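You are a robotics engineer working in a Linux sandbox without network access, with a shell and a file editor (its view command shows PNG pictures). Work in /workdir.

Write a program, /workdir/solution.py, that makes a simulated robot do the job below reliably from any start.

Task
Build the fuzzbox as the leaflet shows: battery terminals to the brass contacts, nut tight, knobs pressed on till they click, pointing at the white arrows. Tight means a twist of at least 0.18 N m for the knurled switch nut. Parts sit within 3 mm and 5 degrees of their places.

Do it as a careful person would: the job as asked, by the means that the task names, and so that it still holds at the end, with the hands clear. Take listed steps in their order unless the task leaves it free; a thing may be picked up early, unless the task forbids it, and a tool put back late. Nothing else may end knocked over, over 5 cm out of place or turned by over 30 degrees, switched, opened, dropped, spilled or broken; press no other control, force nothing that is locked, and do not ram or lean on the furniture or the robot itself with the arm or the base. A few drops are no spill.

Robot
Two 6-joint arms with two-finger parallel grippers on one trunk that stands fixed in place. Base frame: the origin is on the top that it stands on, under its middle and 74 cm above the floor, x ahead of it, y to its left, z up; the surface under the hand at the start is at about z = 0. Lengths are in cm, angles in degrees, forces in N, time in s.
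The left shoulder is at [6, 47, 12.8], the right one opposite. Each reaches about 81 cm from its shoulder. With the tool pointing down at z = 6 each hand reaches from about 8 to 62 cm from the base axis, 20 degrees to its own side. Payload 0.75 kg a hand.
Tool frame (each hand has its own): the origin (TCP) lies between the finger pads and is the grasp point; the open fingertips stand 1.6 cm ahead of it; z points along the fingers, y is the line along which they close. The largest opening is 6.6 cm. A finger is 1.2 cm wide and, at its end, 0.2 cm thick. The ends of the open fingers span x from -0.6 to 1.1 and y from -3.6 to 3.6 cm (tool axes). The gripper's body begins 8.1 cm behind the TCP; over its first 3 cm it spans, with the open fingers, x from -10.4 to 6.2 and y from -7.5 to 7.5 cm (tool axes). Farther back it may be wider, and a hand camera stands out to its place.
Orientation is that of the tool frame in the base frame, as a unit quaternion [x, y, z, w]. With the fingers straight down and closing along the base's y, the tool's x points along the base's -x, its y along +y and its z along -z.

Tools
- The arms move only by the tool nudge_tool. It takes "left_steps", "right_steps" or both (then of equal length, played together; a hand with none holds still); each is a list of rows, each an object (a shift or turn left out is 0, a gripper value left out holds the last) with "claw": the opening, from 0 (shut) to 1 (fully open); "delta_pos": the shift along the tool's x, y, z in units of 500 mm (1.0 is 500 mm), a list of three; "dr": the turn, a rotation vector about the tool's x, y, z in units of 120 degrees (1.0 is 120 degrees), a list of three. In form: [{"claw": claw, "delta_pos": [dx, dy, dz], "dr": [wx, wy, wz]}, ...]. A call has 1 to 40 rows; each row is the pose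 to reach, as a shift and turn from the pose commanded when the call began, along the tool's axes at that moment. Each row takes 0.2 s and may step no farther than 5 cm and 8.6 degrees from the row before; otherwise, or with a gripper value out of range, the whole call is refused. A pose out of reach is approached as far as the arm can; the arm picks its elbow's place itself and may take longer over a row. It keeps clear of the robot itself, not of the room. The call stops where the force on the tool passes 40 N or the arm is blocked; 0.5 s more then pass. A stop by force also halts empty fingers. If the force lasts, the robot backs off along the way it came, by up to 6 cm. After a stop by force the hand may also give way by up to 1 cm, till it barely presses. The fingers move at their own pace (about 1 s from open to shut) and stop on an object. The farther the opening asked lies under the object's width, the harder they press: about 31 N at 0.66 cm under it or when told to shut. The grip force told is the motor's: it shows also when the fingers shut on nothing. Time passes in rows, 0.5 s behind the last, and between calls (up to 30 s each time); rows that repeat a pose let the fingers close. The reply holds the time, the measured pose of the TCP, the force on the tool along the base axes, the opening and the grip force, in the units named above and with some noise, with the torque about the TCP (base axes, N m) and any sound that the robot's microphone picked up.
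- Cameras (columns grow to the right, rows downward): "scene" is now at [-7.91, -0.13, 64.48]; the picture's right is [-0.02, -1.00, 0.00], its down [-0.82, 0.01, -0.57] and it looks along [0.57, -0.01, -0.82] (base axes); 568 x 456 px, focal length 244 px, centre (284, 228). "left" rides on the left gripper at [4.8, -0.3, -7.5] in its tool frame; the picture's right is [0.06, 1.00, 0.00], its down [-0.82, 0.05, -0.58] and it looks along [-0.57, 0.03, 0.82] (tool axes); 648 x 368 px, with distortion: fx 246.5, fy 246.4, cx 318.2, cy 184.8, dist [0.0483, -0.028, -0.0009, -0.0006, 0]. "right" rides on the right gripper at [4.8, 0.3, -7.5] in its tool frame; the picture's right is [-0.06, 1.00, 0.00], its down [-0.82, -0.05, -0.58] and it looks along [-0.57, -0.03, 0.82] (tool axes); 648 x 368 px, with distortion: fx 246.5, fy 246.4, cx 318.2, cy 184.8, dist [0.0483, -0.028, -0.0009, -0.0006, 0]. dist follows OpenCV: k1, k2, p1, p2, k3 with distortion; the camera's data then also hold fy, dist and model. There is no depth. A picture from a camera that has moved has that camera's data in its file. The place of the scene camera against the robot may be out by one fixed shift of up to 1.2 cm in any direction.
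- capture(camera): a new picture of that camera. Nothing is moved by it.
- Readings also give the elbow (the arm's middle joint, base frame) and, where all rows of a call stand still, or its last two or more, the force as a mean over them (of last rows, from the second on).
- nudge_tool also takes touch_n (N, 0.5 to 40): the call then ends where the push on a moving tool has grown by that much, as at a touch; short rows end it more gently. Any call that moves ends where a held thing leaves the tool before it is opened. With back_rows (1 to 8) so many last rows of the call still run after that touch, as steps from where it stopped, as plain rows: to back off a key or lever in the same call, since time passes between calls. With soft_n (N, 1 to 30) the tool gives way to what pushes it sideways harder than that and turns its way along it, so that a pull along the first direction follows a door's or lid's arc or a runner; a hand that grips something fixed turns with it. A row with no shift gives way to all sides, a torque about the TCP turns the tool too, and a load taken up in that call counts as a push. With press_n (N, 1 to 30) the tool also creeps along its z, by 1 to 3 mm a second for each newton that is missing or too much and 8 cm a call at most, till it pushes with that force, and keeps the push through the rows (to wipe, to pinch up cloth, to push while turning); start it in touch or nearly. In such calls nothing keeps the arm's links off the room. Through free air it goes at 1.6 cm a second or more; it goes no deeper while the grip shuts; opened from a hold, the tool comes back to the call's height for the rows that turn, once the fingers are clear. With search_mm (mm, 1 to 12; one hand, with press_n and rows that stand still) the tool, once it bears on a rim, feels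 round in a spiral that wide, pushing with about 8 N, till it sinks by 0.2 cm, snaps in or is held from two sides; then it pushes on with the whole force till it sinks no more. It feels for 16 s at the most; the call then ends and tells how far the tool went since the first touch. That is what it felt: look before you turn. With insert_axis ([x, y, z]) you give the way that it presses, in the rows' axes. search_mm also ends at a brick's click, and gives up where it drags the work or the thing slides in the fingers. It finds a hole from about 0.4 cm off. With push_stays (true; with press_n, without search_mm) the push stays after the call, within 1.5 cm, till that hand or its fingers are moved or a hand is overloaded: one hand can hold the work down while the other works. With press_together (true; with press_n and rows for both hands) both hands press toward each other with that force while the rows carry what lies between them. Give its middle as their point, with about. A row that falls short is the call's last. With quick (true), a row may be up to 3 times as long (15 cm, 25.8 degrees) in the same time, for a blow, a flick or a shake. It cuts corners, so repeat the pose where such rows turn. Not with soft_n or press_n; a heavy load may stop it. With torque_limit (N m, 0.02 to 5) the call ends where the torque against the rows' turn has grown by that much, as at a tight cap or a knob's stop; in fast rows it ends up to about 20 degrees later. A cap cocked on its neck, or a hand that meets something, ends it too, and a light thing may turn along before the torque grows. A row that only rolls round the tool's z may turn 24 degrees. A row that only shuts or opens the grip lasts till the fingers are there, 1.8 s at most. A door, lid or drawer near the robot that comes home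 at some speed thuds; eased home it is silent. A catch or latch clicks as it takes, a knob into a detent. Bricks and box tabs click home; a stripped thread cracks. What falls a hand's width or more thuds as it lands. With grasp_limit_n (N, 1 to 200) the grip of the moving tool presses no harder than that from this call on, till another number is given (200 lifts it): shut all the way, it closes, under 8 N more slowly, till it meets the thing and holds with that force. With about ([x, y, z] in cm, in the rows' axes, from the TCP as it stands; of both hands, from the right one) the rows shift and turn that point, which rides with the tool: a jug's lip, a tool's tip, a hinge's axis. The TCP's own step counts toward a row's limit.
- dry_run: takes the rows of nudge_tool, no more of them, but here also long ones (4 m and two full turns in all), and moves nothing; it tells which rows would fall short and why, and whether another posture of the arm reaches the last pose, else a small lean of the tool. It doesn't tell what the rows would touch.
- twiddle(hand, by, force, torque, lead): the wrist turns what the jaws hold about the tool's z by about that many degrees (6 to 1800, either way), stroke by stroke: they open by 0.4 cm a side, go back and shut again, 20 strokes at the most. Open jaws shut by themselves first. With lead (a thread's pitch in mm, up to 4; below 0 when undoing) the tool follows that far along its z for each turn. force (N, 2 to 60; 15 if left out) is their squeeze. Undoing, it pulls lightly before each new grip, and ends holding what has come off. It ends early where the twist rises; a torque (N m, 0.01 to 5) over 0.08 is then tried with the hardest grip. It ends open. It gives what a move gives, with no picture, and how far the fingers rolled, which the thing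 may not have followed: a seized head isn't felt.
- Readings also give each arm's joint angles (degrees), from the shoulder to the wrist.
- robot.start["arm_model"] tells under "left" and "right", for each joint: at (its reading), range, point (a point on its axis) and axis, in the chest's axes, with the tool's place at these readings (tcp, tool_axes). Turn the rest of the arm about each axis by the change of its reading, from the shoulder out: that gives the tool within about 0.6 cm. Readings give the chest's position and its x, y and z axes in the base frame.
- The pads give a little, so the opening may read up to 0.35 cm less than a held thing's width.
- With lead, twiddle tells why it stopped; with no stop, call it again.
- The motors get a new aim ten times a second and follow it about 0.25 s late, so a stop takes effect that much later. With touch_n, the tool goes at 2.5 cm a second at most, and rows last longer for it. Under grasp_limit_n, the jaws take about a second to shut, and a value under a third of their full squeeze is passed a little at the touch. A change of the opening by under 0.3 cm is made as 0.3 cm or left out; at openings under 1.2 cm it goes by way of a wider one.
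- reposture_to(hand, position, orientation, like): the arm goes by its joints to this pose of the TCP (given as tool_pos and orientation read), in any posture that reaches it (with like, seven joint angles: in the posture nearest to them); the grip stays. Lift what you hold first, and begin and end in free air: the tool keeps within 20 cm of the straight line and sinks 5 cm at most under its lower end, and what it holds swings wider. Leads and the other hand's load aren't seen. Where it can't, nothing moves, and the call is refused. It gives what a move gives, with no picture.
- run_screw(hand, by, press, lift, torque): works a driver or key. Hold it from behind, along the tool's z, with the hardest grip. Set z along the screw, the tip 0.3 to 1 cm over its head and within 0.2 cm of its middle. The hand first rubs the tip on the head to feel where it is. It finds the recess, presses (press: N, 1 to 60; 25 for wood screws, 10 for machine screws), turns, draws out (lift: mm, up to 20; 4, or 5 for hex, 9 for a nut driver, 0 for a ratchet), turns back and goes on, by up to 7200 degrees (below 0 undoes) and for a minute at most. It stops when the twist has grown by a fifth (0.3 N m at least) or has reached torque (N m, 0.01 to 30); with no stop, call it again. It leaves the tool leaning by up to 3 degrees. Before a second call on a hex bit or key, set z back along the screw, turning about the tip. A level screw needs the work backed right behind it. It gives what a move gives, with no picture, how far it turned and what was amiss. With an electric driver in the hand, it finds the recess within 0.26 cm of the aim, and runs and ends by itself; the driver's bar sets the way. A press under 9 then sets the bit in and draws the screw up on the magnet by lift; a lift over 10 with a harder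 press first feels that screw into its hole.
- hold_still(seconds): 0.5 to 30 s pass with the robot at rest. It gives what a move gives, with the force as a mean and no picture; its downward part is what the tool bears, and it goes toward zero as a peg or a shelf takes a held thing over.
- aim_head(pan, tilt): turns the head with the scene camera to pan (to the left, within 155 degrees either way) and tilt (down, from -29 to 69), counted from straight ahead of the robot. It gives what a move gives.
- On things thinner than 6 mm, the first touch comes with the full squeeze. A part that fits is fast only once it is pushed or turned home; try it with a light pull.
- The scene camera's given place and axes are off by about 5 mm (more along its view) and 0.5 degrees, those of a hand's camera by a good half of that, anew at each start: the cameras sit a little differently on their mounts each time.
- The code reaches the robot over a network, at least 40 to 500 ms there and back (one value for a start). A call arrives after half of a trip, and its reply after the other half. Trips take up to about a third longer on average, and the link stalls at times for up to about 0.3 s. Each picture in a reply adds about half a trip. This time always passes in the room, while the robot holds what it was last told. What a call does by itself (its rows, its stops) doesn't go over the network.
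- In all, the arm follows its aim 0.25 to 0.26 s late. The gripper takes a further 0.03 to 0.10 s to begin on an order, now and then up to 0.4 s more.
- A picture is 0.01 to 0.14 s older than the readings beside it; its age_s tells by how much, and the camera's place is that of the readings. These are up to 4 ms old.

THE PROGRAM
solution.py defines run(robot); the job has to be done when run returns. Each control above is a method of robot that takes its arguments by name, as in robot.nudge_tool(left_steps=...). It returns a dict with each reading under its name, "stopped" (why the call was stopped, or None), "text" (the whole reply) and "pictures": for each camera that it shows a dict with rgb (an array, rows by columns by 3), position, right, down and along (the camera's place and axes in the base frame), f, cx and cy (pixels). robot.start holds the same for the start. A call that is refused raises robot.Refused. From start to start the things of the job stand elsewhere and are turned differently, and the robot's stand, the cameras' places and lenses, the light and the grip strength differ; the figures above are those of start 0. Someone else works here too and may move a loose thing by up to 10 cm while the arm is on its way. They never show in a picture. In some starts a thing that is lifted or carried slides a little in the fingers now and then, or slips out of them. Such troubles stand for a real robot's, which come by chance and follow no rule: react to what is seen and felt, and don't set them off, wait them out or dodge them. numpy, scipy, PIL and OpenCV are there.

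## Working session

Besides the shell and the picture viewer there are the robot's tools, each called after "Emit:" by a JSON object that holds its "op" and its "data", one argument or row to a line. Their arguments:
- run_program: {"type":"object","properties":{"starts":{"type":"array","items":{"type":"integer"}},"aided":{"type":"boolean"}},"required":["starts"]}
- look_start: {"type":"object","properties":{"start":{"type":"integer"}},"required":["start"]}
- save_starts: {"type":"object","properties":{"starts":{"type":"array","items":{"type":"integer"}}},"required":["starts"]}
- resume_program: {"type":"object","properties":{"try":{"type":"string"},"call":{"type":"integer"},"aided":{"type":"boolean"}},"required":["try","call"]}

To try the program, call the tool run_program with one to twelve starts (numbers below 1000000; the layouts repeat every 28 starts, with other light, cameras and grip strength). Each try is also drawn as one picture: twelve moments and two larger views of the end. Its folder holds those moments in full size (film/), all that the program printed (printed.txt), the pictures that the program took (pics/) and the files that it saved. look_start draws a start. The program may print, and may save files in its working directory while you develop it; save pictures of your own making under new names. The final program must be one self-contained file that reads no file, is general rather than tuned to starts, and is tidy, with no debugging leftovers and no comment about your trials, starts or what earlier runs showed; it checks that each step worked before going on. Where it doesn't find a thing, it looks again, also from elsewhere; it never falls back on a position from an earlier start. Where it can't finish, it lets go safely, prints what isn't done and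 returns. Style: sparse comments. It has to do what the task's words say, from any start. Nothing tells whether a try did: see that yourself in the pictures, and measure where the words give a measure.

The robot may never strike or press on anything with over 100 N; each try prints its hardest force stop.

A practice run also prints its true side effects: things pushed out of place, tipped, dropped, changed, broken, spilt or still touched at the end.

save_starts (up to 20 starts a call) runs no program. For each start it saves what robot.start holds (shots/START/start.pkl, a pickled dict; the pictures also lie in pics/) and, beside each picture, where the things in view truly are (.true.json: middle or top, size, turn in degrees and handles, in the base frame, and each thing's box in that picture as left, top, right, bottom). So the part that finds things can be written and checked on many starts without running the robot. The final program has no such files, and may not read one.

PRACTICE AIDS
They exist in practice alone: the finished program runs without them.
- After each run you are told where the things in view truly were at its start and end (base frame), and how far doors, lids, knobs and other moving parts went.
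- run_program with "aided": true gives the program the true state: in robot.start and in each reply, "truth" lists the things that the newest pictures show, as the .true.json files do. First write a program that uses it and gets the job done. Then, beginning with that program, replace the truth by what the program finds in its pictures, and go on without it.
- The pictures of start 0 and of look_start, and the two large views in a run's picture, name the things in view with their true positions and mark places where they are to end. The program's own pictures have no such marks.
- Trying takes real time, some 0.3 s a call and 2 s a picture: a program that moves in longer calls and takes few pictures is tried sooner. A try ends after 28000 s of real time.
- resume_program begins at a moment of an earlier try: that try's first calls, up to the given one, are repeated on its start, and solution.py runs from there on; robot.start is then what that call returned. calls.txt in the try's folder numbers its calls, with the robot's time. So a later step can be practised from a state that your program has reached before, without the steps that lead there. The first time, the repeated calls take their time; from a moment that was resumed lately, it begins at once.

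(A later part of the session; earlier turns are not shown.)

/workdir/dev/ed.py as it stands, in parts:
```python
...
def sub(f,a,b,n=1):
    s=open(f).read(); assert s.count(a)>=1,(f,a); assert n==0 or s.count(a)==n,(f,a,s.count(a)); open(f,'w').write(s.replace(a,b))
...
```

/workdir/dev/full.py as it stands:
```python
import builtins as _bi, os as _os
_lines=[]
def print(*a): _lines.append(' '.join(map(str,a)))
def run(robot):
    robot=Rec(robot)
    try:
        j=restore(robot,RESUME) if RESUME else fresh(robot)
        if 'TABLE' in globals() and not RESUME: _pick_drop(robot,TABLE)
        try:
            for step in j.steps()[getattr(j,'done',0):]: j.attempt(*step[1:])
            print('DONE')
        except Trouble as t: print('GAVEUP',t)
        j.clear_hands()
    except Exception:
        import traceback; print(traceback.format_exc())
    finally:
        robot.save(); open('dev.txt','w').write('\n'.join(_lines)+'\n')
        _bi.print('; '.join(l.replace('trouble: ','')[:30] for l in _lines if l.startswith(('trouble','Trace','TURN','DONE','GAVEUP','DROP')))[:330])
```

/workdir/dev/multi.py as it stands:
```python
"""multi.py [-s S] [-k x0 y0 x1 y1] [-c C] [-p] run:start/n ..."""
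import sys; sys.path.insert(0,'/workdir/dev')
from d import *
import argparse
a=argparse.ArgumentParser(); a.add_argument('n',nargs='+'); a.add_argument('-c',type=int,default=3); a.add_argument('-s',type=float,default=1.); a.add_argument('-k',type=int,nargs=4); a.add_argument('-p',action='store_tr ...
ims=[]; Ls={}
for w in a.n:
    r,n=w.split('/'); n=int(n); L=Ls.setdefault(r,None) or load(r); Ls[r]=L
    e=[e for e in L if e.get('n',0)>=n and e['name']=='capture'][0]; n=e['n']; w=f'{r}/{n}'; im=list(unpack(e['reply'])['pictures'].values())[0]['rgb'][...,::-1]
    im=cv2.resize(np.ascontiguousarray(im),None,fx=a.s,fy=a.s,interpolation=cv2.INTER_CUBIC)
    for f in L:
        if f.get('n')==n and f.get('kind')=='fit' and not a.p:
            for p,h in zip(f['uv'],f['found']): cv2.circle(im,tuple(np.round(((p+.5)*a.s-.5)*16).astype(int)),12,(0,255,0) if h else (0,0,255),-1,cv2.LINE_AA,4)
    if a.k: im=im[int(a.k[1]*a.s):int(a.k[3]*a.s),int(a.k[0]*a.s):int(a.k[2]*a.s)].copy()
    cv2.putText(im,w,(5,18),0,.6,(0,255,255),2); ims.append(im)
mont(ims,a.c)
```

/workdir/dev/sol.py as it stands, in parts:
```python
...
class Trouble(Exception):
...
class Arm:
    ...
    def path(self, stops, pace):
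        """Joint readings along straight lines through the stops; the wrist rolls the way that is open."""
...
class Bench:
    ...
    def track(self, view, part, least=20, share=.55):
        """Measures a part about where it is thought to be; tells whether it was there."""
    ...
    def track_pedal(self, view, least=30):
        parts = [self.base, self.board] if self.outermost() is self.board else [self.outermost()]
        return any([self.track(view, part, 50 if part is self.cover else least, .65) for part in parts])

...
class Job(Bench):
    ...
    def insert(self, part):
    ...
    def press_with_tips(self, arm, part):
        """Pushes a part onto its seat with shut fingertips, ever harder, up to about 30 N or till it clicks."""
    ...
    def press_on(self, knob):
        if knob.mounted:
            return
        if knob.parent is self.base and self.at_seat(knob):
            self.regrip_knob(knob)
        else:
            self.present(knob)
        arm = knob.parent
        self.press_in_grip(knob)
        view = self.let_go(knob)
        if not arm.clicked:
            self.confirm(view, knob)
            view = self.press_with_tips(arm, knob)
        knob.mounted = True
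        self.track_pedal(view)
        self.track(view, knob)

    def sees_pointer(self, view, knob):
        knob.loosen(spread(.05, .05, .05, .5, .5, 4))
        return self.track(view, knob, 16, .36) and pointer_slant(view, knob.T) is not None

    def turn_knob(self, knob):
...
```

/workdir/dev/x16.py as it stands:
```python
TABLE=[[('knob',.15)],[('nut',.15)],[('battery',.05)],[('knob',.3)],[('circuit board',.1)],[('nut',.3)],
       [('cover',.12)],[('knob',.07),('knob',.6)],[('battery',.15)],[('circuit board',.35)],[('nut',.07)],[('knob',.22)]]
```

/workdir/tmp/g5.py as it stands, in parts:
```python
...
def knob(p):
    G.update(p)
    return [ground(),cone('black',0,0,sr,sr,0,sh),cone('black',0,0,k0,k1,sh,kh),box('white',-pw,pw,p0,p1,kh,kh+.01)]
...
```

View /workdir/runs/059_start93/film.png

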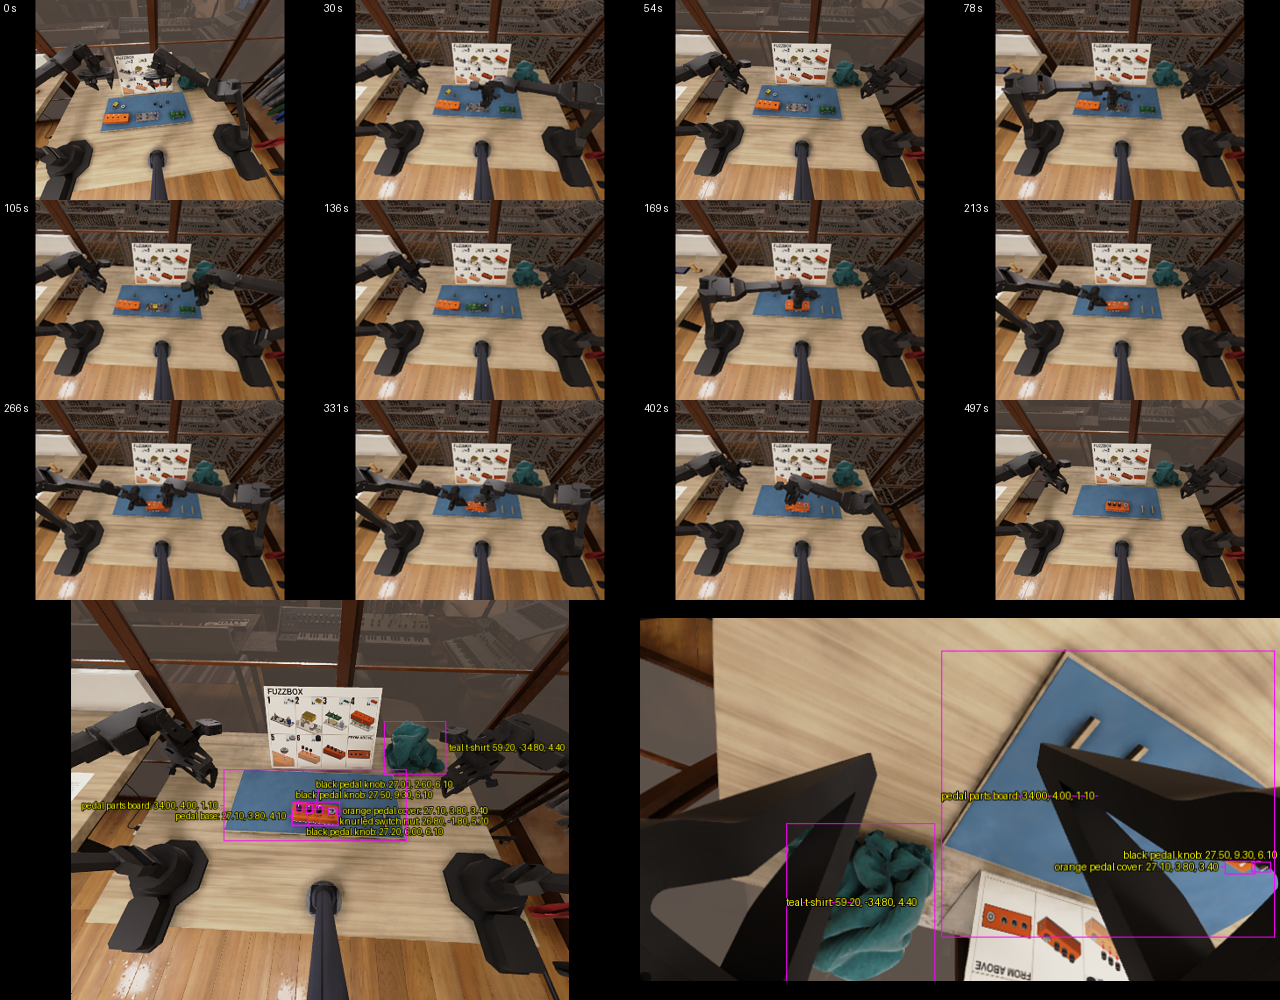

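```bash
cd /workdir && tail -32 runs/059_start93/dev.txt | cut -c1-140; for d in $(ls -d runs/059_* | sort -V); do echo -n "$(basename $d): "; grep " roll " $d/dev.txt | grep "w 2\.[4-7]" | tail -2 | awk '{printf "%s ",$8}'; awk '/ f \[/{i=index($0," f ["); s=substr($0,i+4); sub(/\].*/,"",s); n=split(s,a," "); m=sqrt(a[1]^2+a[2]^2+a[3]^2); if(m>mx)mx=m} END{print " maxf",mx}' $d/dev.txt; done
```

```text
[317] t=471.2 R  [27.5   5.74 10.69] y-3 err [-0.01  0.06  0.08] [ 0.2 -0.2  0. ] f [-1.8 -4.8 -0.1] w 3.32   
[318] R grip 6.6 -> 6.6 f [2.9 8.4 2.3]  
  [319] right cover ok  n=156 sh=0.92 su=1.9 [-0.13  0.13 -0.05  0.14  0.13 -0.01]
  [319] right knob ok  n=53 sh=0.88 su=2.0 [ 0.03 -0.02  0.18  0.44  0.92  1.64]
  [319] right cover ok  n=159 sh=0.94 su=0.7 [-0.    0.01 -0.02  0.02 -0.03  0.01]
  [319] right knob ok  n=58 sh=0.98 su=3.0 [-0.01 -0.05  0.27  0.45  0.69  0.48]
  [319] right cover ok  n=157 sh=0.93 su=0.9 [ 0.    0.   -0.02  0.02 -0.01  0.  ]
  [319] right knob ok  n=54 sh=0.90 su=2.0 [-0.06 -0.07  0.06 -0.52  0.86 -0.52]
[320] t=477.1 R  [ 27. -35.  20.] y30 err [ 0.05 -0.01  0.04] [ 0.  -0.1 -0.1] f [4.4 2.7 1.2] w 6.6   
[321] t=480.7 L  [26.47  2.1   9.81] y-60 err [-0.16  0.   -0.13] [ 0.   0.2 -0.2] f [-2.6  6.8 -0.7] w 3.28   
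  [322] left knob ok  n=57 sh=0.93 su=1.5 [-0.03 -0.03  0.13 -0.26 -0.25 -0.73]
[323] t=481.9 Ls [26.48  2.14  8.43] y-60 err [-0.16 -0.06 -0.11] [ 0.2  0.  -0.5] f [ 0.1 -0.8  1.2] w 3.28   
[324] t=482.9 Ls [26.49  2.15  7.33] y-60 err [-0.1  -0.01 -0.05] [ 0.2  0.  -0.3] f [-0.4 -0.6  2.3] w 3.28   
  [325] left knob ok  n=57 sh=0.93 su=1.3 [ 0.01  0.02  0.03 -0.04 -0.17 -0.93]
[326] L grip 0.0 -> 1.88 f [-0.6  2.5  0.3]  
  [327] left knob ok  n=38 sh=0.93 su=1.3 [ 0.05  0.02 -0.12 -0.91  0.79 -1.92]
  [327] left cover ok  n=127 sh=0.98 su=0.7 [ 0.01 -0.02 -0.02 -0.04  0.04  0.05]
[328] L roll 2 -> 4 tw -0.02 w 1.88 z 7.30 f [-1.4  4.5  0.4]  
  [329] left knob ok  n=38 sh=0.93 su=0.3 [ 0.    0.   -0.01 -0.14  0.03 -1.12]
  [329] left cover ok  n=125 sh=0.96 su=0.4 [ 0.   -0.01 -0.01 -0.02  0.02  0.01]
[330] L grip 3.3 -> 3.28 f [ 0.5 -2.5  0.3]  
[331] t=488.7 L  [26.44  2.13 10.81] y-62 err [ 0.03 -0.06  0.06] [-0.1  0.2 -0.1] f [ 0.  -0.8 -3.1] w 3.28   
[333] t=492.3 L  [27.44  6.21 10.69] y22 err [-0.02 -0.05  0.01] [-0.2 -0.  -0.1] f [ 2.3 -7.1  0.9] w 3.28   
[334] L grip 6.6 -> 6.56 f [ 1.2 -1.4  0.6]  
  [335] left cover ok  n=175 sh=0.95 su=0.9 [ 0.04  0.1   0.    0.07 -0.06  0.03]
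  [335] left knob ok  n=55 sh=0.95 su=3.0 [-0.04 -0.11  0.43  1.56 -1.31  0.01]
MISS knob [ 0.12 -0.12  0.26  0.72  1.3  -1.23]
MISS knob [ 0.06 -0.08  0.27  0.03  0.45  0.89]
MISS knob [-0.03 -0.08  0.47  1.04 -0.48  1.06]
CHECKPOINT end call 335 base [26.44  3.64  1.19] -93.0
DONE
[336] t=496.7 L  [27. 35. 20.] y-30 err [0.05 0.06 0.1 ] [-0.1 -0.2  0.2] f [ 3.5 -2.5  0.5] w 6.56   
059_start73: 0.3 0.33  maxf 18.1047
059_start84: 0.34 0.35  maxf 20.0022
059_start85: 0.35 0.36  maxf 20.7128
059_start86: 0.37 0.33  maxf 19.653
059_start87: 0.33 0.34  maxf 20.316
059_start88: 0.35 0.32  maxf 18.9447
059_start89: 0.33 0.34  maxf 18.8226
059_start90: 0.3 0.32  maxf 18.4282
059_start91: 0.3 0.3  maxf 19.3021
059_start92: 0.31 0.3  maxf 19.8172
059_start93: 0.33 0.32  maxf 23.0115
059_start94: 0.3 0.33  maxf 19.2128
```

```bash
cd /workdir && ls runs/059_start93 | head -20; ls runs/059_start93/film | head -30 | tr '\n' ' '; for d in $(ls -d runs/059_* | sort -V); do echo -n "$(basename $d): "; grep "^MISS knob" $d/dev.txt | tail -3 | tr -d '[]' | awk '{printf "%6s",$8}'; echo -n "   turns: "; grep " roll " $d/dev.txt | grep -c "w 1\.[6-9]"; done
```

```text
calls.txt
cp_a.pkl
cp_bat.pkl
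cp_cir.pkl
cp_cov.pkl
cp_end.pkl
cp_home.pkl
cp_k0.pkl
cp_k1.pkl
cp_k2.pkl
cp_nut.pkl
cp_tight.pkl
dev.txt
film
film.png
log.pkl
pics
printed.txt
solution.py
00_0s.png 01_30s.png 02_54s.png 03_78s.png 04_105s.png 05_136s.png 06_169s.png 07_213s.png 08_266s.png 09_331s.png 10_402s.png 11_497s.png 059_start73:  -0.36  0.99  1.58   turns: 0
059_start84:   0.12  1.52  0.82   turns: 0
059_start85:  -0.77  0.92 -1.05   turns: 0
059_start86:   1.91  1.54  1.73   turns: 0
059_start87:  -1.46  0.25 -0.36   turns: 3
059_start88:  -0.15  0.81  0.16   turns: 1
059_start89:  -1.28  0.82  1.46   turns: 5
059_start90:   0.81  1.11 -0.07   turns: 1
059_start91:  -0.42 -1.63  1.56   turns: 2
059_start92:  -1.46 -1.01  0.94   turns: 0
059_start93:  -1.23  0.89  1.06   turns: 1
059_start94:  -0.16  0.44  1.46   turns: 1
```

Emit:
{"op": "run_program", "data": {
  "starts": [95,96,97,98,99,100,102,103,104,105,106,107]
}}

```text
start 95: the program ran to its end; ended at 485 s after 324 calls; force stops 0; side effects: none; picture: runs/060_start95/film.png
truly, at the start (base frame, cm): yellow pedal battery middle [43.2, 16.8, 2.0], turned -64.0 degrees; fuzz circuit board middle [26.5, -17.0, 3.6], turned -90.0 degrees; orange pedal cover middle [35.5, 29.5, 2.8], turned -29.0 degrees; knurled switch nut middle [38.5, 10.0, 1.7], turned -90.0 degrees; black pedal knob middle [43.3, -2.5, 2.0], turned -74.0 degrees; black pedal knob middle [42.5, -8.1, 2.0], turned -168.0 degrees; black pedal knob middle [37.5, -13.6, 2.0], turned -50.0 degrees; pedal base middle [27.5, 4.0, 4.1], turned -90.0 degrees; pedal parts board middle [34.0, 4.0, 1.1], turned -90.0 degrees; fuzzbox leaflet middle [58.5, 4.0, 13.3], turned -90.0 degrees; teal t-shirt middle [59.2, -34.8, 4.4], its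 own corners (two of the hem, then the upper outer ends) [[49.8, -35.6, 0.3], [60.2, -32.9, 0.2], [51.1, -47.6, 1.2], [52.3, -28.8, 0.1]], the middle of its top edge [70.2, -38.0, 0.5], 12% lying open
truly, at the end (base frame, cm): fuzz circuit board middle [27.1, 5.6, 5.0], turned -95.0 degrees; orange pedal cover middle [26.9, 3.7, 3.4], turned -95.0 degrees; knurled switch nut middle [26.4, -1.9, 5.7], turned -148.0 degrees; black pedal knob middle [27.4, 9.3, 6.1], turned -96.0 degrees; black pedal knob middle [27.1, 5.9, 6.1], turned -95.0 degrees; black pedal knob middle [26.8, 2.5, 6.1], turned -95.0 degrees; teal t-shirt middle [59.2, -34.8, 4.4], its own corners (two of the hem, then the upper outer ends) [[49.8, -35.6, 0.3], [60.2, -32.9, 0.2], [51.1, -47.6, 1.2], [52.3, -28.8, 0.1]], the middle of its top edge [70.2, -38.0, 0.5], 12% lying open; pedal base middle [26.9, 3.7, 4.1], turned -95.0 degrees; pedal parts board middle [34.0, 4.0, 1.1], turned -90.0 degrees; fuzzbox leaflet middle [58.5, 4.0, 13.3], turned -90.0 degrees
DONE

start 96: the program ran to its end; ended at 478 s after 334 calls; force stops 0; side effects: none; picture: runs/060_start96/film.png
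truly, at the start (base frame, cm): yellow pedal battery middle [41.5, 17.3, 2.0], turned 110.0 degrees; fuzz circuit board middle [26.5, -17.0, 3.6], turned -90.0 degrees; orange pedal cover middle [24.7, 19.1, 2.8], turned -169.0 degrees; knurled switch nut middle [38.5, 10.0, 1.7], turned -90.0 degrees; black pedal knob middle [40.9, -3.4, 2.0], turned 127.0 degrees; black pedal knob middle [38.8, -10.1, 2.0], turned 175.0 degrees; black pedal knob middle [40.3, -15.8, 2.0], turned -123.0 degrees; pedal base middle [27.5, 4.0, 4.1], turned -90.0 degrees; pedal parts board middle [34.0, 4.0, 1.1], turned -90.0 degrees; fuzzbox leaflet middle [59.3, 6.5, 13.3], turned -88.0 degrees; teal t-shirt middle [59.2, -34.7, 4.4], its own corners (two of the hem, then the upper outer ends) [[49.8, -35.5, 0.3], [60.2, -32.9, 0.2], [51.1, -47.6, 1.2], [52.3, -28.8, 0.1]], the middle of its top edge [70.2, -37.9, 0.5], 12% lying open
truly, at the end (base frame, cm): fuzz circuit board middle [27.3, 5.8, 5.0], turned -92.0 degrees; orange pedal cover middle [27.3, 3.9, 3.4], turned -93.0 degrees; knurled switch nut middle [27.0, -1.7, 5.7], turned -157.0 degrees; black pedal knob middle [27.4, 9.4, 6.1], turned -92.0 degrees; black pedal knob middle [27.3, 6.0, 6.1], turned -93.0 degrees; black pedal knob middle [27.1, 2.7, 6.1], turned -93.0 degrees; teal t-shirt middle [59.2, -34.7, 4.4], its own corners (two of the hem, then the upper outer ends) [[49.8, -35.5, 0.3], [60.2, -32.9, 0.2], [51.1, -47.6, 1.2], [52.3, -28.8, 0.1]], the middle of its top edge [70.2, -37.9, 0.5], 12% lying open; pedal base middle [27.2, 3.9, 4.1], turned -92.0 degrees; pedal parts board middle [34.0, 4.0, 1.1], turned -90.0 degrees; fuzzbox leaflet middle [59.3, 6.5, 13.3], turned -88.0 degrees
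DONE

start 97: the program ran to its end; ended at 501 s after 327 calls; force stops 0; side effects: none; picture: runs/060_start97/film.png
truly, at the start (base frame, cm): yellow pedal battery middle [38.4, 16.8, 2.0], turned 163.0 degrees; fuzz circuit board middle [21.5, -17.0, 3.6], turned -90.0 degrees; orange pedal cover middle [29.2, 26.7, 2.8], turned 175.0 degrees; knurled switch nut middle [29.6, 10.5, 1.7], turned 130.0 degrees; black pedal knob middle [35.8, -3.0, 2.0], turned 121.0 degrees; black pedal knob middle [32.5, -7.8, 2.0], turned -105.0 degrees; black pedal knob middle [37.6, -11.2, 2.0], turned 7.0 degrees; pedal base middle [22.5, 4.0, 4.1], turned -90.0 degrees; pedal parts board middle [29.0, 4.0, 1.1], turned -90.0 degrees; fuzzbox leaflet middle [53.8, 3.3, 13.3], turned -90.0 degrees
truly, at the end (base frame, cm): fuzz circuit board middle [22.2, 5.6, 5.0], turned -92.0 degrees; orange pedal cover middle [22.1, 3.8, 3.4], turned -92.0 degrees; knurled switch nut middle [21.9, -1.8, 5.7], turned 34.0 degrees; black pedal knob middle [22.4, 9.3, 6.1], turned -93.0 degrees; black pedal knob middle [22.2, 5.9, 6.1], turned -92.0 degrees; black pedal knob middle [22.1, 2.5, 6.1], turned -92.0 degrees; teal t-shirt middle [54.2, -34.8, 4.4], its own corners (two of the hem, then the upper outer ends) [[44.8, -35.5, 0.3], [55.2, -32.9, 0.2], [46.1, -47.6, 1.2], [47.3, -28.8, 0.1]], the middle of its top edge [65.2, -38.0, 0.5], 12% lying open; pedal parts board middle [29.0, 4.0, 1.1], turned -90.0 degrees; pedal base middle [22.2, 3.8, 4.1], turned -93.0 degrees; fuzzbox leaflet middle [53.8, 3.3, 13.3], turned -90.0 degrees; rubber stamp middle [42.0, 77.0, 17.2], turned -90.0 degrees
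DONE

start 98: the program ran to its end; ended at 576 s after 379 calls; force stops 0; side effects: none; picture: runs/060_start98/film.png
truly, at the start (base frame, cm): yellow pedal battery middle [36.7, 21.8, 2.0], turned -78.0 degrees; fuzz circuit board middle [26.5, -17.0, 3.6], turned -90.0 degrees; orange pedal cover middle [27.5, 24.5, 2.8], turned -94.0 degrees; knurled switch nut middle [37.8, 14.1, 1.7], turned 151.0 degrees; black pedal knob middle [43.2, -2.4, 2.0], turned -87.0 degrees; black pedal knob middle [36.6, -5.8, 2.0], turned 100.0 degrees; black pedal knob middle [43.5, -17.8, 2.0], turned -128.0 degrees; pedal base middle [27.5, 4.0, 4.1], turned -90.0 degrees; pedal parts board middle [34.0, 4.0, 1.1], turned -90.0 degrees; fuzzbox leaflet middle [59.8, -1.5, 13.3], turned -92.0 degrees; teal t-shirt middle [59.2, -34.8, 4.4], its own corners (two of the hem, then the upper outer ends) [[49.8, -35.6, 0.3], [60.2, -32.9, 0.2], [51.1, -47.6, 1.2], [52.3, -28.8, 0.1]], the middle of its top edge [70.2, -38.0, 0.5], 12% lying open
truly, at the end (base frame, cm): orange pedal cover middle [26.8, 3.8, 3.4], turned -95.0 degrees; knurled switch nut middle [26.4, -1.8, 5.7], turned 64.0 degrees; black pedal knob middle [27.4, 9.4, 6.1], turned -95.0 degrees; black pedal knob middle [27.1, 6.1, 6.1], turned -94.0 degrees; black pedal knob middle [26.8, 2.7, 6.1], turned -95.0 degrees; teal t-shirt middle [59.2, -34.8, 4.4], its own corners (two of the hem, then the upper outer ends) [[49.8, -35.6, 0.3], [60.2, -32.9, 0.2], [51.1, -47.6, 1.2], [52.3, -28.8, 0.1]], the middle of its top edge [70.2, -38.0, 0.5], 12% lying open; pedal base middle [26.9, 3.8, 4.1], turned -95.0 degrees; pedal parts board middle [34.0, 4.0, 1.1], turned -90.0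 degrees
DONE

start 99: the program ran to its end; ended at 516 s after 351 calls; force stops 0; side effects: none; picture: runs/060_start99/film.png
truly, at the start (base frame, cm): yellow pedal battery middle [41.2, 21.3, 2.0], turned 55.0 degrees; fuzz circuit board middle [26.5, -17.0, 3.6], turned -90.0 degrees; orange pedal cover middle [38.1, 30.6, 2.8], turned 14.0 degrees; knurled switch nut middle [40.5, 13.4, 1.7], turned 14.0 degrees; black pedal knob middle [43.1, -5.2, 2.0], turned 27.0 degrees; black pedal knob middle [37.5, -7.8, 2.0], turned -105.0 degrees; black pedal knob middle [41.6, -11.4, 2.0], turned 161.0 degrees; pedal base middle [27.5, 4.0, 4.1], turned -90.0 degrees; pedal parts board middle [34.0, 4.0, 1.1], turned -90.0 degrees; fuzzbox leaflet middle [60.4, 5.1, 13.3], turned -90.0 degrees; teal t-shirt middle [59.2, -34.8, 4.4], its own corners (two of the hem, then the upper outer ends) [[49.8, -35.6, 0.3], [60.2, -32.9, 0.2], [51.1, -47.6, 1.2], [52.3, -28.8, 0.1]], the middle of its top edge [70.2, -38.0, 0.5], 12% lying open
truly, at the end (base frame, cm): orange pedal cover middle [27.2, 3.8, 3.4], turned -93.0 degrees; knurled switch nut middle [26.8, -1.7, 5.7], turned -62.0 degrees; black pedal knob middle [27.5, 9.4, 6.1], turned -94.0 degrees; black pedal knob middle [27.3, 6.0, 6.1], turned -94.0 degrees; black pedal knob middle [27.0, 2.6, 6.1], turned -93.0 degrees; teal t-shirt middle [59.2, -34.8, 4.4], its own corners (two of the hem, then the upper outer ends) [[49.8, -35.6, 0.3], [60.2, -32.9, 0.2], [51.1, -47.6, 1.2], [52.3, -28.8, 0.1]], the middle of its top edge [70.2, -38.0, 0.5], 12% lying open; pedal base middle [27.1, 3.8, 4.1], turned -93.0 degrees; pedal parts board middle [34.0, 4.0, 1.1], turned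 -90.0 degrees
DONE

start 100: the program ran to its end; ended at 581 s after 347 calls; force stops 0; side effects: none; picture: runs/060_start100/film.png
truly, at the start (base frame, cm): yellow pedal battery middle [39.7, 28.5, 2.0], turned -114.0 degrees; fuzz circuit board middle [26.5, -17.0, 3.6], turned -90.0 degrees; orange pedal cover middle [18.7, 14.0, 2.5], turned 88.0 degrees; knurled switch nut middle [42.7, 17.2, 1.7], turned 163.0 degrees; black pedal knob middle [37.5, -2.0, 2.0], turned -65.0 degrees; black pedal knob middle [37.5, -7.8, 2.0], turned -105.0 degrees; black pedal knob middle [39.9, -13.2, 2.0], turned 26.0 degrees; pedal base middle [27.5, 4.0, 4.1], turned -90.0 degrees; pedal parts board middle [34.0, 4.0, 1.1], turned -90.0 degrees; fuzzbox leaflet middle [59.4, 1.2, 13.3], turned -91.0 degrees; teal t-shirt middle [59.2, -34.8, 4.4], its own corners (two of the hem, then the upper outer ends) [[49.8, -35.6, 0.3], [60.2, -32.9, 0.2], [51.1, -47.6, 1.2], [52.3, -28.8, 0.1]], the middle of its top edge [70.2, -38.0, 0.5], 12% lying open
truly, at the end (base frame, cm): fuzz circuit board middle [27.1, 5.6, 5.0], turned -94.0 degrees; orange pedal cover middle [27.0, 3.7, 3.4], turned -94.0 degrees; knurled switch nut middle [26.6, -1.8, 5.7], turned 111.0 degrees; black pedal knob middle [27.4, 9.3, 6.1], turned -95.0 degrees; black pedal knob middle [27.1, 5.9, 6.1], turned -94.0 degrees; black pedal knob middle [26.9, 2.5, 6.1], turned -94.0 degrees; teal t-shirt middle [59.2, -34.8, 4.4], its own corners (two of the hem, then the upper outer ends) [[49.8, -35.6, 0.3], [60.2, -32.9, 0.2], [51.1, -47.6, 1.2], [52.3, -28.8, 0.1]], the middle of its top edge [70.2, -38.0, 0.5], 12% lying open; pedal base middle [27.0, 3.7,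 4.1], turned -94.0 degrees; pedal parts board middle [34.0, 3.9, 1.1], turned -90.0 degrees
DONE

start 102: the program ran to its end; ended at 551 s after 384 calls; force stops 0; side effects: none; picture: runs/060_start102/film.png
truly, at the start (base frame, cm): yellow pedal battery middle [37.1, 23.0, 2.0], turned 139.0 degrees; fuzz circuit board middle [21.5, -17.0, 3.6], turned -90.0 degrees; orange pedal cover middle [25.2, 25.7, 2.8], turned -95.0 degrees; knurled switch nut middle [33.9, 11.8, 1.7], turned -110.0 degrees; black pedal knob middle [36.0, -3.7, 2.0], turned 53.0 degrees; black pedal knob middle [32.5, -7.8, 2.0], turned -105.0 degrees; black pedal knob middle [38.0, -13.9, 2.0], turned 134.0 degrees; pedal base middle [22.5, 4.0, 4.1], turned -90.0 degrees; pedal parts board middle [29.0, 4.0, 1.1], turned -90.0 degrees; fuzzbox leaflet middle [54.7, 5.0, 13.3], turned -92.0 degrees; teal t-shirt middle [54.2, -34.7, 4.4], its own corners (two of the hem, then the upper outer ends) [[44.8, -35.5, 0.3], [55.2, -32.9, 0.2], [46.1, -47.6, 1.2], [47.3, -28.8, 0.1]], the middle of its top edge [65.2, -37.9, 0.5], 12% lying open
truly, at the end (base frame, cm): orange pedal cover middle [21.9, 3.9, 3.4], turned -95.0 degrees; knurled switch nut middle [21.5, -1.7, 5.7], turned 169.0 degrees; black pedal knob middle [22.4, 9.4, 6.1], turned -93.0 degrees; black pedal knob middle [22.2, 6.0, 6.1], turned -95.0 degrees; black pedal knob middle [21.9, 2.7, 6.1], turned -96.0 degrees; teal t-shirt middle [54.2, -34.7, 4.4], its own corners (two of the hem, then the upper outer ends) [[44.8, -35.5, 0.3], [55.2, -32.9, 0.2], [46.1, -47.6, 1.2], [47.3, -28.8, 0.1]], the middle of its top edge [65.2, -37.9, 0.5], 12% lying open; pedal parts board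 middle [29.0, 4.0, 1.1], turned -90.0 degrees; pedal base middle [21.9, 3.9, 4.1], turned -94.0 degrees; fuzzbox leaflet middle [54.7, 5.0, 13.3], turned -92.0 degrees; rubber stamp middle [42.0, 77.0, 17.2], turned -90.0 degrees
DONE

start 103: the program ran to its end; ended at 745 s after 444 calls; force stops 0; side effects: none; picture: runs/060_start103/film.png
truly, at the start (base frame, cm): yellow pedal battery middle [38.0, 16.0, 2.0], turned -108.0 degrees; fuzz circuit board middle [26.5, -17.0, 3.6], turned -90.0 degrees; orange pedal cover middle [31.5, 29.7, 2.8], turned 176.0 degrees; knurled switch nut middle [43.2, 13.6, 1.7], turned -5.0 degrees; black pedal knob middle [36.8, -3.2, 2.0], turned 125.0 degrees; black pedal knob middle [37.5, -7.8, 2.0], turned -105.0 degrees; black pedal knob middle [34.6, -16.4, 2.0], turned -16.0 degrees; pedal base middle [27.5, 4.0, 4.1], turned -90.0 degrees; pedal parts board middle [34.0, 4.0, 1.1], turned -90.0 degrees; fuzzbox leaflet middle [59.2, 7.5, 13.3], turned -90.0 degrees
truly, at the end (base frame, cm): fuzz circuit board middle [27.1, 5.6, 5.0], turned -94.0 degrees; orange pedal cover middle [27.0, 3.8, 3.4], turned -94.0 degrees; knurled switch nut middle [26.6, -1.8, 5.7], turned 48.0 degrees; black pedal knob middle [27.4, 9.3, 6.1], turned -94.0 degrees; black pedal knob middle [27.1, 5.9, 6.1], turned -95.0 degrees; black pedal knob middle [26.9, 2.5, 6.1], turned -95.0 degrees; teal t-shirt middle [59.2, -34.8, 4.4], its own corners (two of the hem, then the upper outer ends) [[49.8, -35.6, 0.3], [60.2, -32.9, 0.2], [51.1, -47.6, 1.2], [52.3, -28.8, 0.1]], the middle of its top edge [70.2, -38.0, 0.5], 12% lying open; pedal base middle [27.0, 3.8, 4.1], turned -94.0 degrees; pedal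 parts board middle [34.0, 4.0, 1.1], turned -90.0 degrees; fuzzbox leaflet middle [59.2, 7.5, 13.3], turned -90.0 degrees
the cover sits badly in the ha; the knob sits badly in the han; DONE

start 104: the program ran to its end; ended at 570 s after 357 calls; force stops 0; side effects: none; picture: runs/060_start104/film.png
truly, at the start (base frame, cm): yellow pedal battery middle [42.9, 24.5, 2.0], turned 22.0 degrees; fuzz circuit board middle [26.5, -17.0, 3.6], turned -90.0 degrees; orange pedal cover middle [29.7, 26.3, 2.8], turned -75.0 degrees; knurled switch nut middle [41.5, 15.4, 1.7], turned 118.0 degrees; black pedal knob middle [41.2, -3.2, 2.0], turned -26.0 degrees; black pedal knob middle [35.2, -7.4, 2.0], turned -7.0 degrees; black pedal knob middle [43.5, -15.4, 2.0], turned 123.0 degrees; pedal base middle [27.5, 4.0, 4.1], turned -90.0 degrees; pedal parts board middle [34.0, 4.0, 1.1], turned -90.0 degrees; fuzzbox leaflet middle [59.5, 1.6, 13.3], turned -89.0 degrees; teal t-shirt middle [59.2, -34.8, 4.4], its own corners (two of the hem, then the upper outer ends) [[49.8, -35.6, 0.3], [60.2, -32.9, 0.2], [51.1, -47.6, 1.2], [52.3, -28.8, 0.1]], the middle of its top edge [70.2, -38.0, 0.5], 12% lying open
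truly, at the end (base frame, cm): fuzz circuit board middle [27.0, 5.5, 5.0], turned -93.0 degrees; orange pedal cover middle [27.0, 3.6, 3.4], turned -93.0 degrees; knurled switch nut middle [26.7, -1.9, 5.7], turned 62.0 degrees; black pedal knob middle [27.2, 9.2, 6.1], turned -92.0 degrees; black pedal knob middle [27.0, 5.8, 6.1], turned -92.0 degrees; black pedal knob middle [26.9, 2.4, 6.1], turned -91.0 degrees; teal t-shirt middle [59.2, -34.8, 4.4], its own corners (two of the hem, then the upper outer ends) [[49.8, -35.6, 0.3], [60.2, -32.9, 0.2], [51.1, -47.6, 1.2], [52.3, -28.8, 0.1]], the middle of its top edge [70.2, -38.0, 0.5], 12% lying open; pedal base middle [26.9, 3.7, 4.1], turned -93.0 degrees; pedal parts board middle [34.0, 4.0, 1.1], turned -90.0 degrees
DONE

start 105: the program ran to its end; ended at 620 s after 364 calls; force stops 0; side effects: none; picture: runs/060_start105/film.png
truly, at the start (base frame, cm): yellow pedal battery middle [42.9, 23.0, 2.0], turned 87.0 degrees; fuzz circuit board middle [26.5, -17.0, 3.6], turned -90.0 degrees; orange pedal cover middle [27.5, 24.5, 2.8], turned -94.0 degrees; knurled switch nut middle [40.4, 16.7, 1.7], turned 100.0 degrees; black pedal knob middle [37.5, -2.0, 2.0], turned -65.0 degrees; black pedal knob middle [35.9, -10.1, 2.0], turned 140.0 degrees; black pedal knob middle [38.1, -17.5, 2.0], turned 59.0 degrees; pedal base middle [27.5, 4.0, 4.1], turned -90.0 degrees; pedal parts board middle [34.0, 4.0, 1.1], turned -90.0 degrees; fuzzbox leaflet middle [60.7, 3.4, 13.3], turned -90.0 degrees; teal t-shirt middle [59.2, -34.8, 4.4], its own corners (two of the hem, then the upper outer ends) [[49.8, -35.6, 0.3], [60.2, -32.9, 0.2], [51.1, -47.6, 1.2], [52.3, -28.8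, 0.1]], the middle of its top edge [70.2, -38.0, 0.5], 12% lying open
truly, at the end (base frame, cm): fuzz circuit board middle [27.3, 5.9, 5.0], turned -93.0 degrees; orange pedal cover middle [27.3, 3.9, 3.4], turned -93.0 degrees; knurled switch nut middle [27.0, -1.7, 5.7], turned 56.0 degrees; black pedal knob middle [27.5, 9.6, 6.1], turned -93.0 degrees; black pedal knob middle [27.3, 6.2, 6.1], turned -92.0 degrees; black pedal knob middle [27.2, 2.8, 6.1], turned -92.0 degrees; teal t-shirt middle [59.2, -34.8, 4.4], its own corners (two of the hem, then the upper outer ends) [[49.8, -35.6, 0.3], [60.2, -32.9, 0.2], [51.1, -47.6, 1.2], [52.3, -28.8, 0.1]], the middle of its top edge [70.2, -38.0, 0.5], 12% lying open; pedal base middle [27.2, 3.9, 4.1], turned -93.0 degrees; pedal parts board middle [34.0, 4.0, 1.1], turned -90.0 degrees
stopped in row 4 (left hand): ; DONE

start 106: the program ran to its end; ended at 832 s after 416 calls; force stops 0; side effects: none; picture: runs/060_start106/film.png
truly, at the start (base frame, cm): yellow pedal battery middle [39.7, 29.5, 2.0], turned 72.0 degrees; fuzz circuit board middle [26.5, -17.0, 3.6], turned -90.0 degrees; orange pedal cover middle [29.1, 31.4, 2.8], turned 99.0 degrees; knurled switch nut middle [36.8, 20.0, 1.7], turned 88.0 degrees; black pedal knob middle [37.5, -2.0, 2.0], turned -65.0 degrees; black pedal knob middle [42.8, -7.8, 2.0], turned -158.0 degrees; black pedal knob middle [41.5, -12.5, 2.0], turned -64.0 degrees; pedal base middle [27.5, 4.0, 4.1], turned -90.0 degrees; pedal parts board middle [34.0, 4.0, 1.1], turned -90.0 degrees; fuzzbox leaflet middle [59.5, -0.4, 13.3], turned -89.0 degrees
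truly, at the end (base frame, cm): orange pedal cover middle [26.6, 3.6, 3.4], turned -96.0 degrees; knurled switch nut middle [26.0, -1.9, 5.7], turned -2.0 degrees; black pedal knob middle [27.1, 9.1, 6.1], turned -97.0 degrees; black pedal knob middle [26.8, 5.7, 6.1], turned -96.0 degrees; black pedal knob middle [26.5, 2.4, 6.1], turned -95.0 degrees; teal t-shirt middle [59.2, -34.8, 4.4], its own corners (two of the hem, then the upper outer ends) [[49.8, -35.6, 0.3], [60.2, -32.9, 0.2], [51.1, -47.6, 1.2], [52.3, -28.8, 0.1]], the middle of its top edge [70.2, -38.0, 0.5], 12% lying open; pedal base middle [26.6, 3.6, 4.1], turned -96.0 degrees; pedal parts board middle [34.0, 3.9, 1.1], turned -90.0 degrees
stopped in row 2 (right hand):; the pedal is not in sight; DONE

start 107: the program ran to its end; ended at 585 s after 393 calls; force stops 0; side effects: none; picture: runs/060_start107/film.png
truly, at the start (base frame, cm): yellow pedal battery middle [43.4, 16.4, 2.0], turned 99.0 degrees; fuzz circuit board middle [26.5, -17.0, 3.6], turned -90.0 degrees; orange pedal cover middle [33.8, 31.9, 2.8], turned -121.0 degrees; knurled switch nut middle [38.5, 10.0, 1.7], turned -90.0 degrees; black pedal knob middle [37.5, -2.0, 2.0], turned -65.0 degrees; black pedal knob middle [36.5, -7.0, 2.0], turned 68.0 degrees; black pedal knob middle [39.8, -17.6, 2.0], turned -12.0 degrees; pedal base middle [27.5, 4.0, 4.1], turned -90.0 degrees; pedal parts board middle [34.0, 4.0, 1.1], turned -90.0 degrees; fuzzbox leaflet middle [59.6, 7.6, 13.3], turned -92.0 degrees
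truly, at the end (base frame, cm): orange pedal cover middle [26.9, 4.1, 3.4], turned -93.0 degrees; knurled switch nut middle [26.5, -1.4, 5.7], turned -172.0 degrees; black pedal knob middle [26.7, 3.0, 6.1], turned -95.0 degrees; black pedal knob middle [26.9, 6.4, 6.1], turned -94.0 degrees; black pedal knob middle [27.2, 9.8, 6.1], turned -93.0 degrees; pedal base middle [26.8, 4.2, 4.1], turned -93.0 degrees; teal t-shirt middle [59.2, -34.7, 4.4], its own corners (two of the hem, then the upper outer ends) [[49.8, -35.5, 0.3], [60.2, -32.9, 0.2], [51.1, -47.6, 1.2], [52.3, -28.8, 0.1]], the middle of its top edge [70.2, -37.9, 0.5], 12% lying open; pedal parts board middle [34.0, 4.0, 1.1], turned -90.0 degrees; fuzzbox leaflet middle [59.6, 7.6, 13.3], turned -92.0 degrees
DONE
```

```bash
cd /workdir; for d in $(ls -d runs/060_* | sort -V); do echo -n "$(basename $d): clicks "; grep -c -i "click\|snap" $d/dev.txt | tr '\n' ' '; grep " roll " $d/dev.txt | grep "w 2\.[4-7]" | tail -2 | awk '{printf "%s ",$8}'; grep "^MISS battery" $d/dev.txt | tail -1 | cut -c1-60; done; for s in 103 105 106; do echo "== $s"; grep -B4 -A1 "^trouble" runs/060_start$s/dev.txt | cut -c1-165; done
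```

```text
060_start95: clicks 3 0.33 0.36 MISS battery [-0.05 -0.05  0.26  0.56  0.28 -0.16]
060_start96: clicks 3 0.31 0.32 MISS battery [-0.06 -0.06  0.26 -0.08 -0.02 -0.04]
060_start97: clicks 3 0.33 0.32 MISS battery [-0.08  0.02  0.28 -0.59  0.25 -0.05]
060_start98: clicks 3 0.34 0.36 MISS battery [-0.07 -0.02  0.25  0.59 -0.34 -0.45]
060_start99: clicks 3 0.3 0.31 MISS battery [ 0.03 -0.04  0.05  0.84  0.36 -0.42]
060_start100: clicks 3 0.3 0.32 MISS battery [-0.06 -0.01  0.23  0.24 -0.3  -0.66]
060_start102: clicks 3 0.31 0.32 MISS battery [ 0.05 -0.01  0.07 -0.33 -1.12 -0.36]
060_start103: clicks 3 0.33 0.36 MISS battery [-0.01  0.06  0.19  0.3  -0.89  0.27]
060_start104: clicks 3 0.3 0.3 MISS battery [ 0.04 -0.02  0.01  0.17 -1.59 -0.27]
060_start105: clicks 3 0.3 0.34 MISS battery [-0.02  0.03  0.22 -0.54 -0.37  0.01]
060_start106: clicks 3 0.32 0.3 MISS battery [-0.05 -0.02  0.27  0.9  -0.45 -0.27]
060_start107: clicks 3 0.3 0.33 MISS battery [-0.1   0.04  0.29 -0.36  0.37 -0.15]
== 103
[116] t=197.1 Lt [27.28  3.71  5.54] y-91 err [-0.   -0.11  0.14] [0.1 0.2 0.2] f [-0.8  0.4  7.3] w 5.75 off [ 0.11 -0.01  0.19 -0.18  0.07  0.23]  
[117] t=198.4 Lt [27.28  3.71  5.04] y-91 err [-0.04 -0.09  0.54] [-0.   0.1  0.2] f [-2.   2.5 17.2] w 5.75 off [ 0.09 -0.05  0.09 -0.1  -0.01  0.22]  
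  [118] left cover ok  n=199 sh=0.99 su=0.4 [-0.02  0.02 -0.03  0.23  0.11  0.05]
  [118] left cover ok  n=199 sh=0.99 su=0.1 [-0.    0.   -0.    0.05 -0.    0.  ]
trouble: the cover sits badly in the hand
[120] L grip 6.6 -> 6.6 f [-1.9  2.8 -1.8]  
--
[291] t=472.1 R  [27.35  9.26 10.39] y86 err [-0.03 -0.07  0.07] [-0.1  0.   0.2] f [ 5.5 12.9  1.2] w 1.9 off [ 0.08 -0.02  2.52 -0.02 -0.09  0.16]  
[292] t=473.1 Rs [27.35  9.26 10.16] y86 err [-0.11 -0.14 -1.02] [-0.6  0.2 -0. ] f [2.1 5.  1.4] w 1.9 off [ 0.18 -0.1   1.19 -0.18 -0.58 -0.01]  
  [293] right knob ok  n=46 sh=1.00 su=0.4 [-0.01 -0.   -0.02 -0.22 -0.12  0.54]
  [293] right knob ok  n=46 sh=1.00 su=0.2 [-0.   -0.   -0.01 -0.1   0.01  0.22]
trouble: the knob sits badly in the hand
[296] t=482.2 R  [36.54 -3.19  6.52] y-56 err [-0.05 -0.1   0.15] [-0.1  0.2 -0.1] f [1.5 2.4 1.5] w 1.9   
== 105
[102] t=185.1 L  [27.32 24.44  6.38] y-93 err [ 0.01 -0.06 -0.11] [ 0.3 -0.  -0.2] f [ 0.   0.1 -5.7] w 5.72   
  [103] left cover ok  n=220 sh=0.99 su=0.3 [ 0.02  0.01  0.04  0.1  -0.13  0.04]
  hold cover pad at [ 0.   -0.01  0.01] up [ 0.   -0.01 -1.  ]
[104] t=187.7 L  [20.38  5.86 11.45] y-89 err [ 6.27 16.94  0.25] [-0.1 -0.3 -3.9] f [-1.5  1.1 -0.7] w 0.0  stopped in row 4 (left hand): the held thing left the to
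trouble: stopped in row 4 (left hand): the held thing left the tool; the commanded pose is now the measured one
[107] L RESYNC [27.   35.05 20.26]
== 106
  [79] right base BAD n=0 sh=0.00 su=0.0 [0. 0. 0. 0. 0. 0.]
[80] t=166.7 Rs [27.3   6.04  6.31] y91 err [-0.11 -0.09 -0.39] [-0.6  0.2 -0.3] f [-1.3 -4.4 -0.1] w 4.29 off [ 0.1  -0.11  1.06 -0.21 -0.58 -0.31]  
[81] t=168.2 R  [27.3   6.04  6.91] y91 err [0.09 0.17 0.54] [ 0.2 -0.2  0.1] f [-1.1 -1.  -3.2] w 4.29 off [-0.18  0.1   2.59  0.19  0.16  0.12]  
[82] t=170.3 Rs [27.3   6.04  6.31] y91 err [ 0.02 -0.07 -0.32] [-0.6  0.2  0.2] f [-3.3 -6.  -0.6] w 1.43 off [ 0.09  0.02  1.13 -0.2  -0.57  0.16] stopped in row 2
trouble: stopped in row 2 (right hand): the held thing left the tool; the commanded pose is now the measured one
[85] R RESYNC [ 27.02 -35.04  20.45]
--
[234] R roll -300 -> 150 tw 0.01 w 3.94 z 7.33 f [ 0.5  2.7 -0.5]  
  [235] right cover BAD n=61 sh=0.48 su=9.6 [ 0.11 -0.18  0.33 -0.18  0.21 -2.61]
  [235] right cover BAD n=79 sh=0.60 su=3.4 [ 0.08 -0.16  0.31  0.17  0.59 -3.07]
  [235] right cover BAD n=79 sh=0.61 su=3.0 [ 0.08 -0.16  0.31  0.19  0.62 -3.08]
trouble: the pedal is not in sight
[236] t=522.1 L  [26.27 11.3   9.79] y-98 err [0.04 0.08 0.38] [-0.6 -0.1  0. ] f [-0.1  0.1 -2.9] w 0.0   
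```

```bash
cd /workdir && python3 - <<'EOF'
import sys; sys.path.insert(0,'dev')
from ed import *
sub(S,"""            view = self.press_with_tips(arm, knob)
        knob.mounted = True
        self.track_pedal(view)
        self.track(view, knob)
""","""            view = self.press_with_tips(arm, knob)
        self.track_pedal(view)
        self.track(view, knob)
        if not arm.clicked:
            if self.setbacks < 2:
                raise Trouble("the knob doesn't click")
            print("Not sure: a knob is down on its shaft and was pressed hard, but no click was heard.")
        knob.mounted = True
""")
EOF
cat dev/build.py | head -40; grep -n "mounted" src/*.py | cut -c1-140; grep -n "listen\|clicked" dev/hooks.py dev/full.py dev/x16.py dev/drop.py | cut -c1-200; grep "^CHECKPOINT" runs/060_start96/dev.txt | tr '\n' ';' | cut -c1-600
args=""; for r in 59 60; do for d in $(ls -d runs/0${r}_* | sort -V); do n=$(grep "^CHECKPOINT home" $d/dev.txt | awk '{print $4}'); args="$args $r:${d##*start}/$n"; done; done; python3 dev/multi.py -p -s 0.9 -k 190 60 460 270 -c 8 $args
```

```text
import glob,sys
src=''.join(open(f).read() for f in sorted(glob.glob('/workdir/src/[0-9]*.py')))
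open('/workdir/dev/sol.py','w').write(src)
tail=sys.argv[1:]; extra=''
if tail:
    resume=None
    if ':' in tail[-1]:
        n,st,name=tail.pop().split(':'); resume=glob.glob(f'/workdir/runs/{int(n):03d}_start{st}/cp_{name}.pkl')[0]
    extra=f'\nRESUME={resume!r}\n'+''.join('\n\n'+open(f'/workdir/dev/{t}.py').read() for t in ['rec','hooks','cp']+tail)
open('/workdir/solution.py','w').write(src.rstrip()+'\n'+extra)
compile(src+extra,'solution.py','exec')
src/4_belief.py:83:        self.hold, self.origin, self.mounted, self.upset = None, None, False, False
src/6_job.py:75:        return [part for part in self.known(but) if part.mounted and part.round]
src/6_job.py:110:        return next((part for part in (self.cover, self.board) if part.mounted), self.base)
src/6_job.py:144:        on_pedal = self.cover.mounted & (abs((xy - self.base.T[:2, 3]) @ self.base.T[:2, :2]) < (7.5, 2.4)).all(-1)
src/7_steps.py:277:            if not self.track_pedal(view) and self.cover.mounted and not self.locate_pedal(view):
src/7_steps.py:289:        part.mounted |= part in self.knobs and arm.clicked
src/7_steps.py:307:        part.mounted = part not in self.knobs
src/7_steps.py:463:        if knob.mounted:
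src/7_steps.py:481:        knob.mounted = True
CHECKPOINT a call 25 base [27.52  3.92  1.34] -88.7;CHECKPOINT bat call 52 base [27.58  3.96  1.26] -89.1;CHECKPOINT home call 63 base [27.57  4.    1.27] -89.1;CHECKPOINT cir call 90 base [27.59  4.02  1.29] -89.3;CHECKPOINT cov call 119 base [27.62  3.94  1.29] -89.3;CHECKPOINT nut call 143 base [27.58  3.96  1.35] -89.7;CHECKPOINT tight call 229 base [27.35  3.87  1.35] -91.4;CHECKPOINT k0 call 273 base [27.39  3.92  1.34] -91.8;CHECKPOINT k1 call 298 base [27.38  3.88  1.32] -92.0;CHECKPOINT k2 call 330 base [27.35  3.93  1.31] -92.0;CHECKPOINT end call 333 base [27.36  3.93  1.31] -92.0;
```

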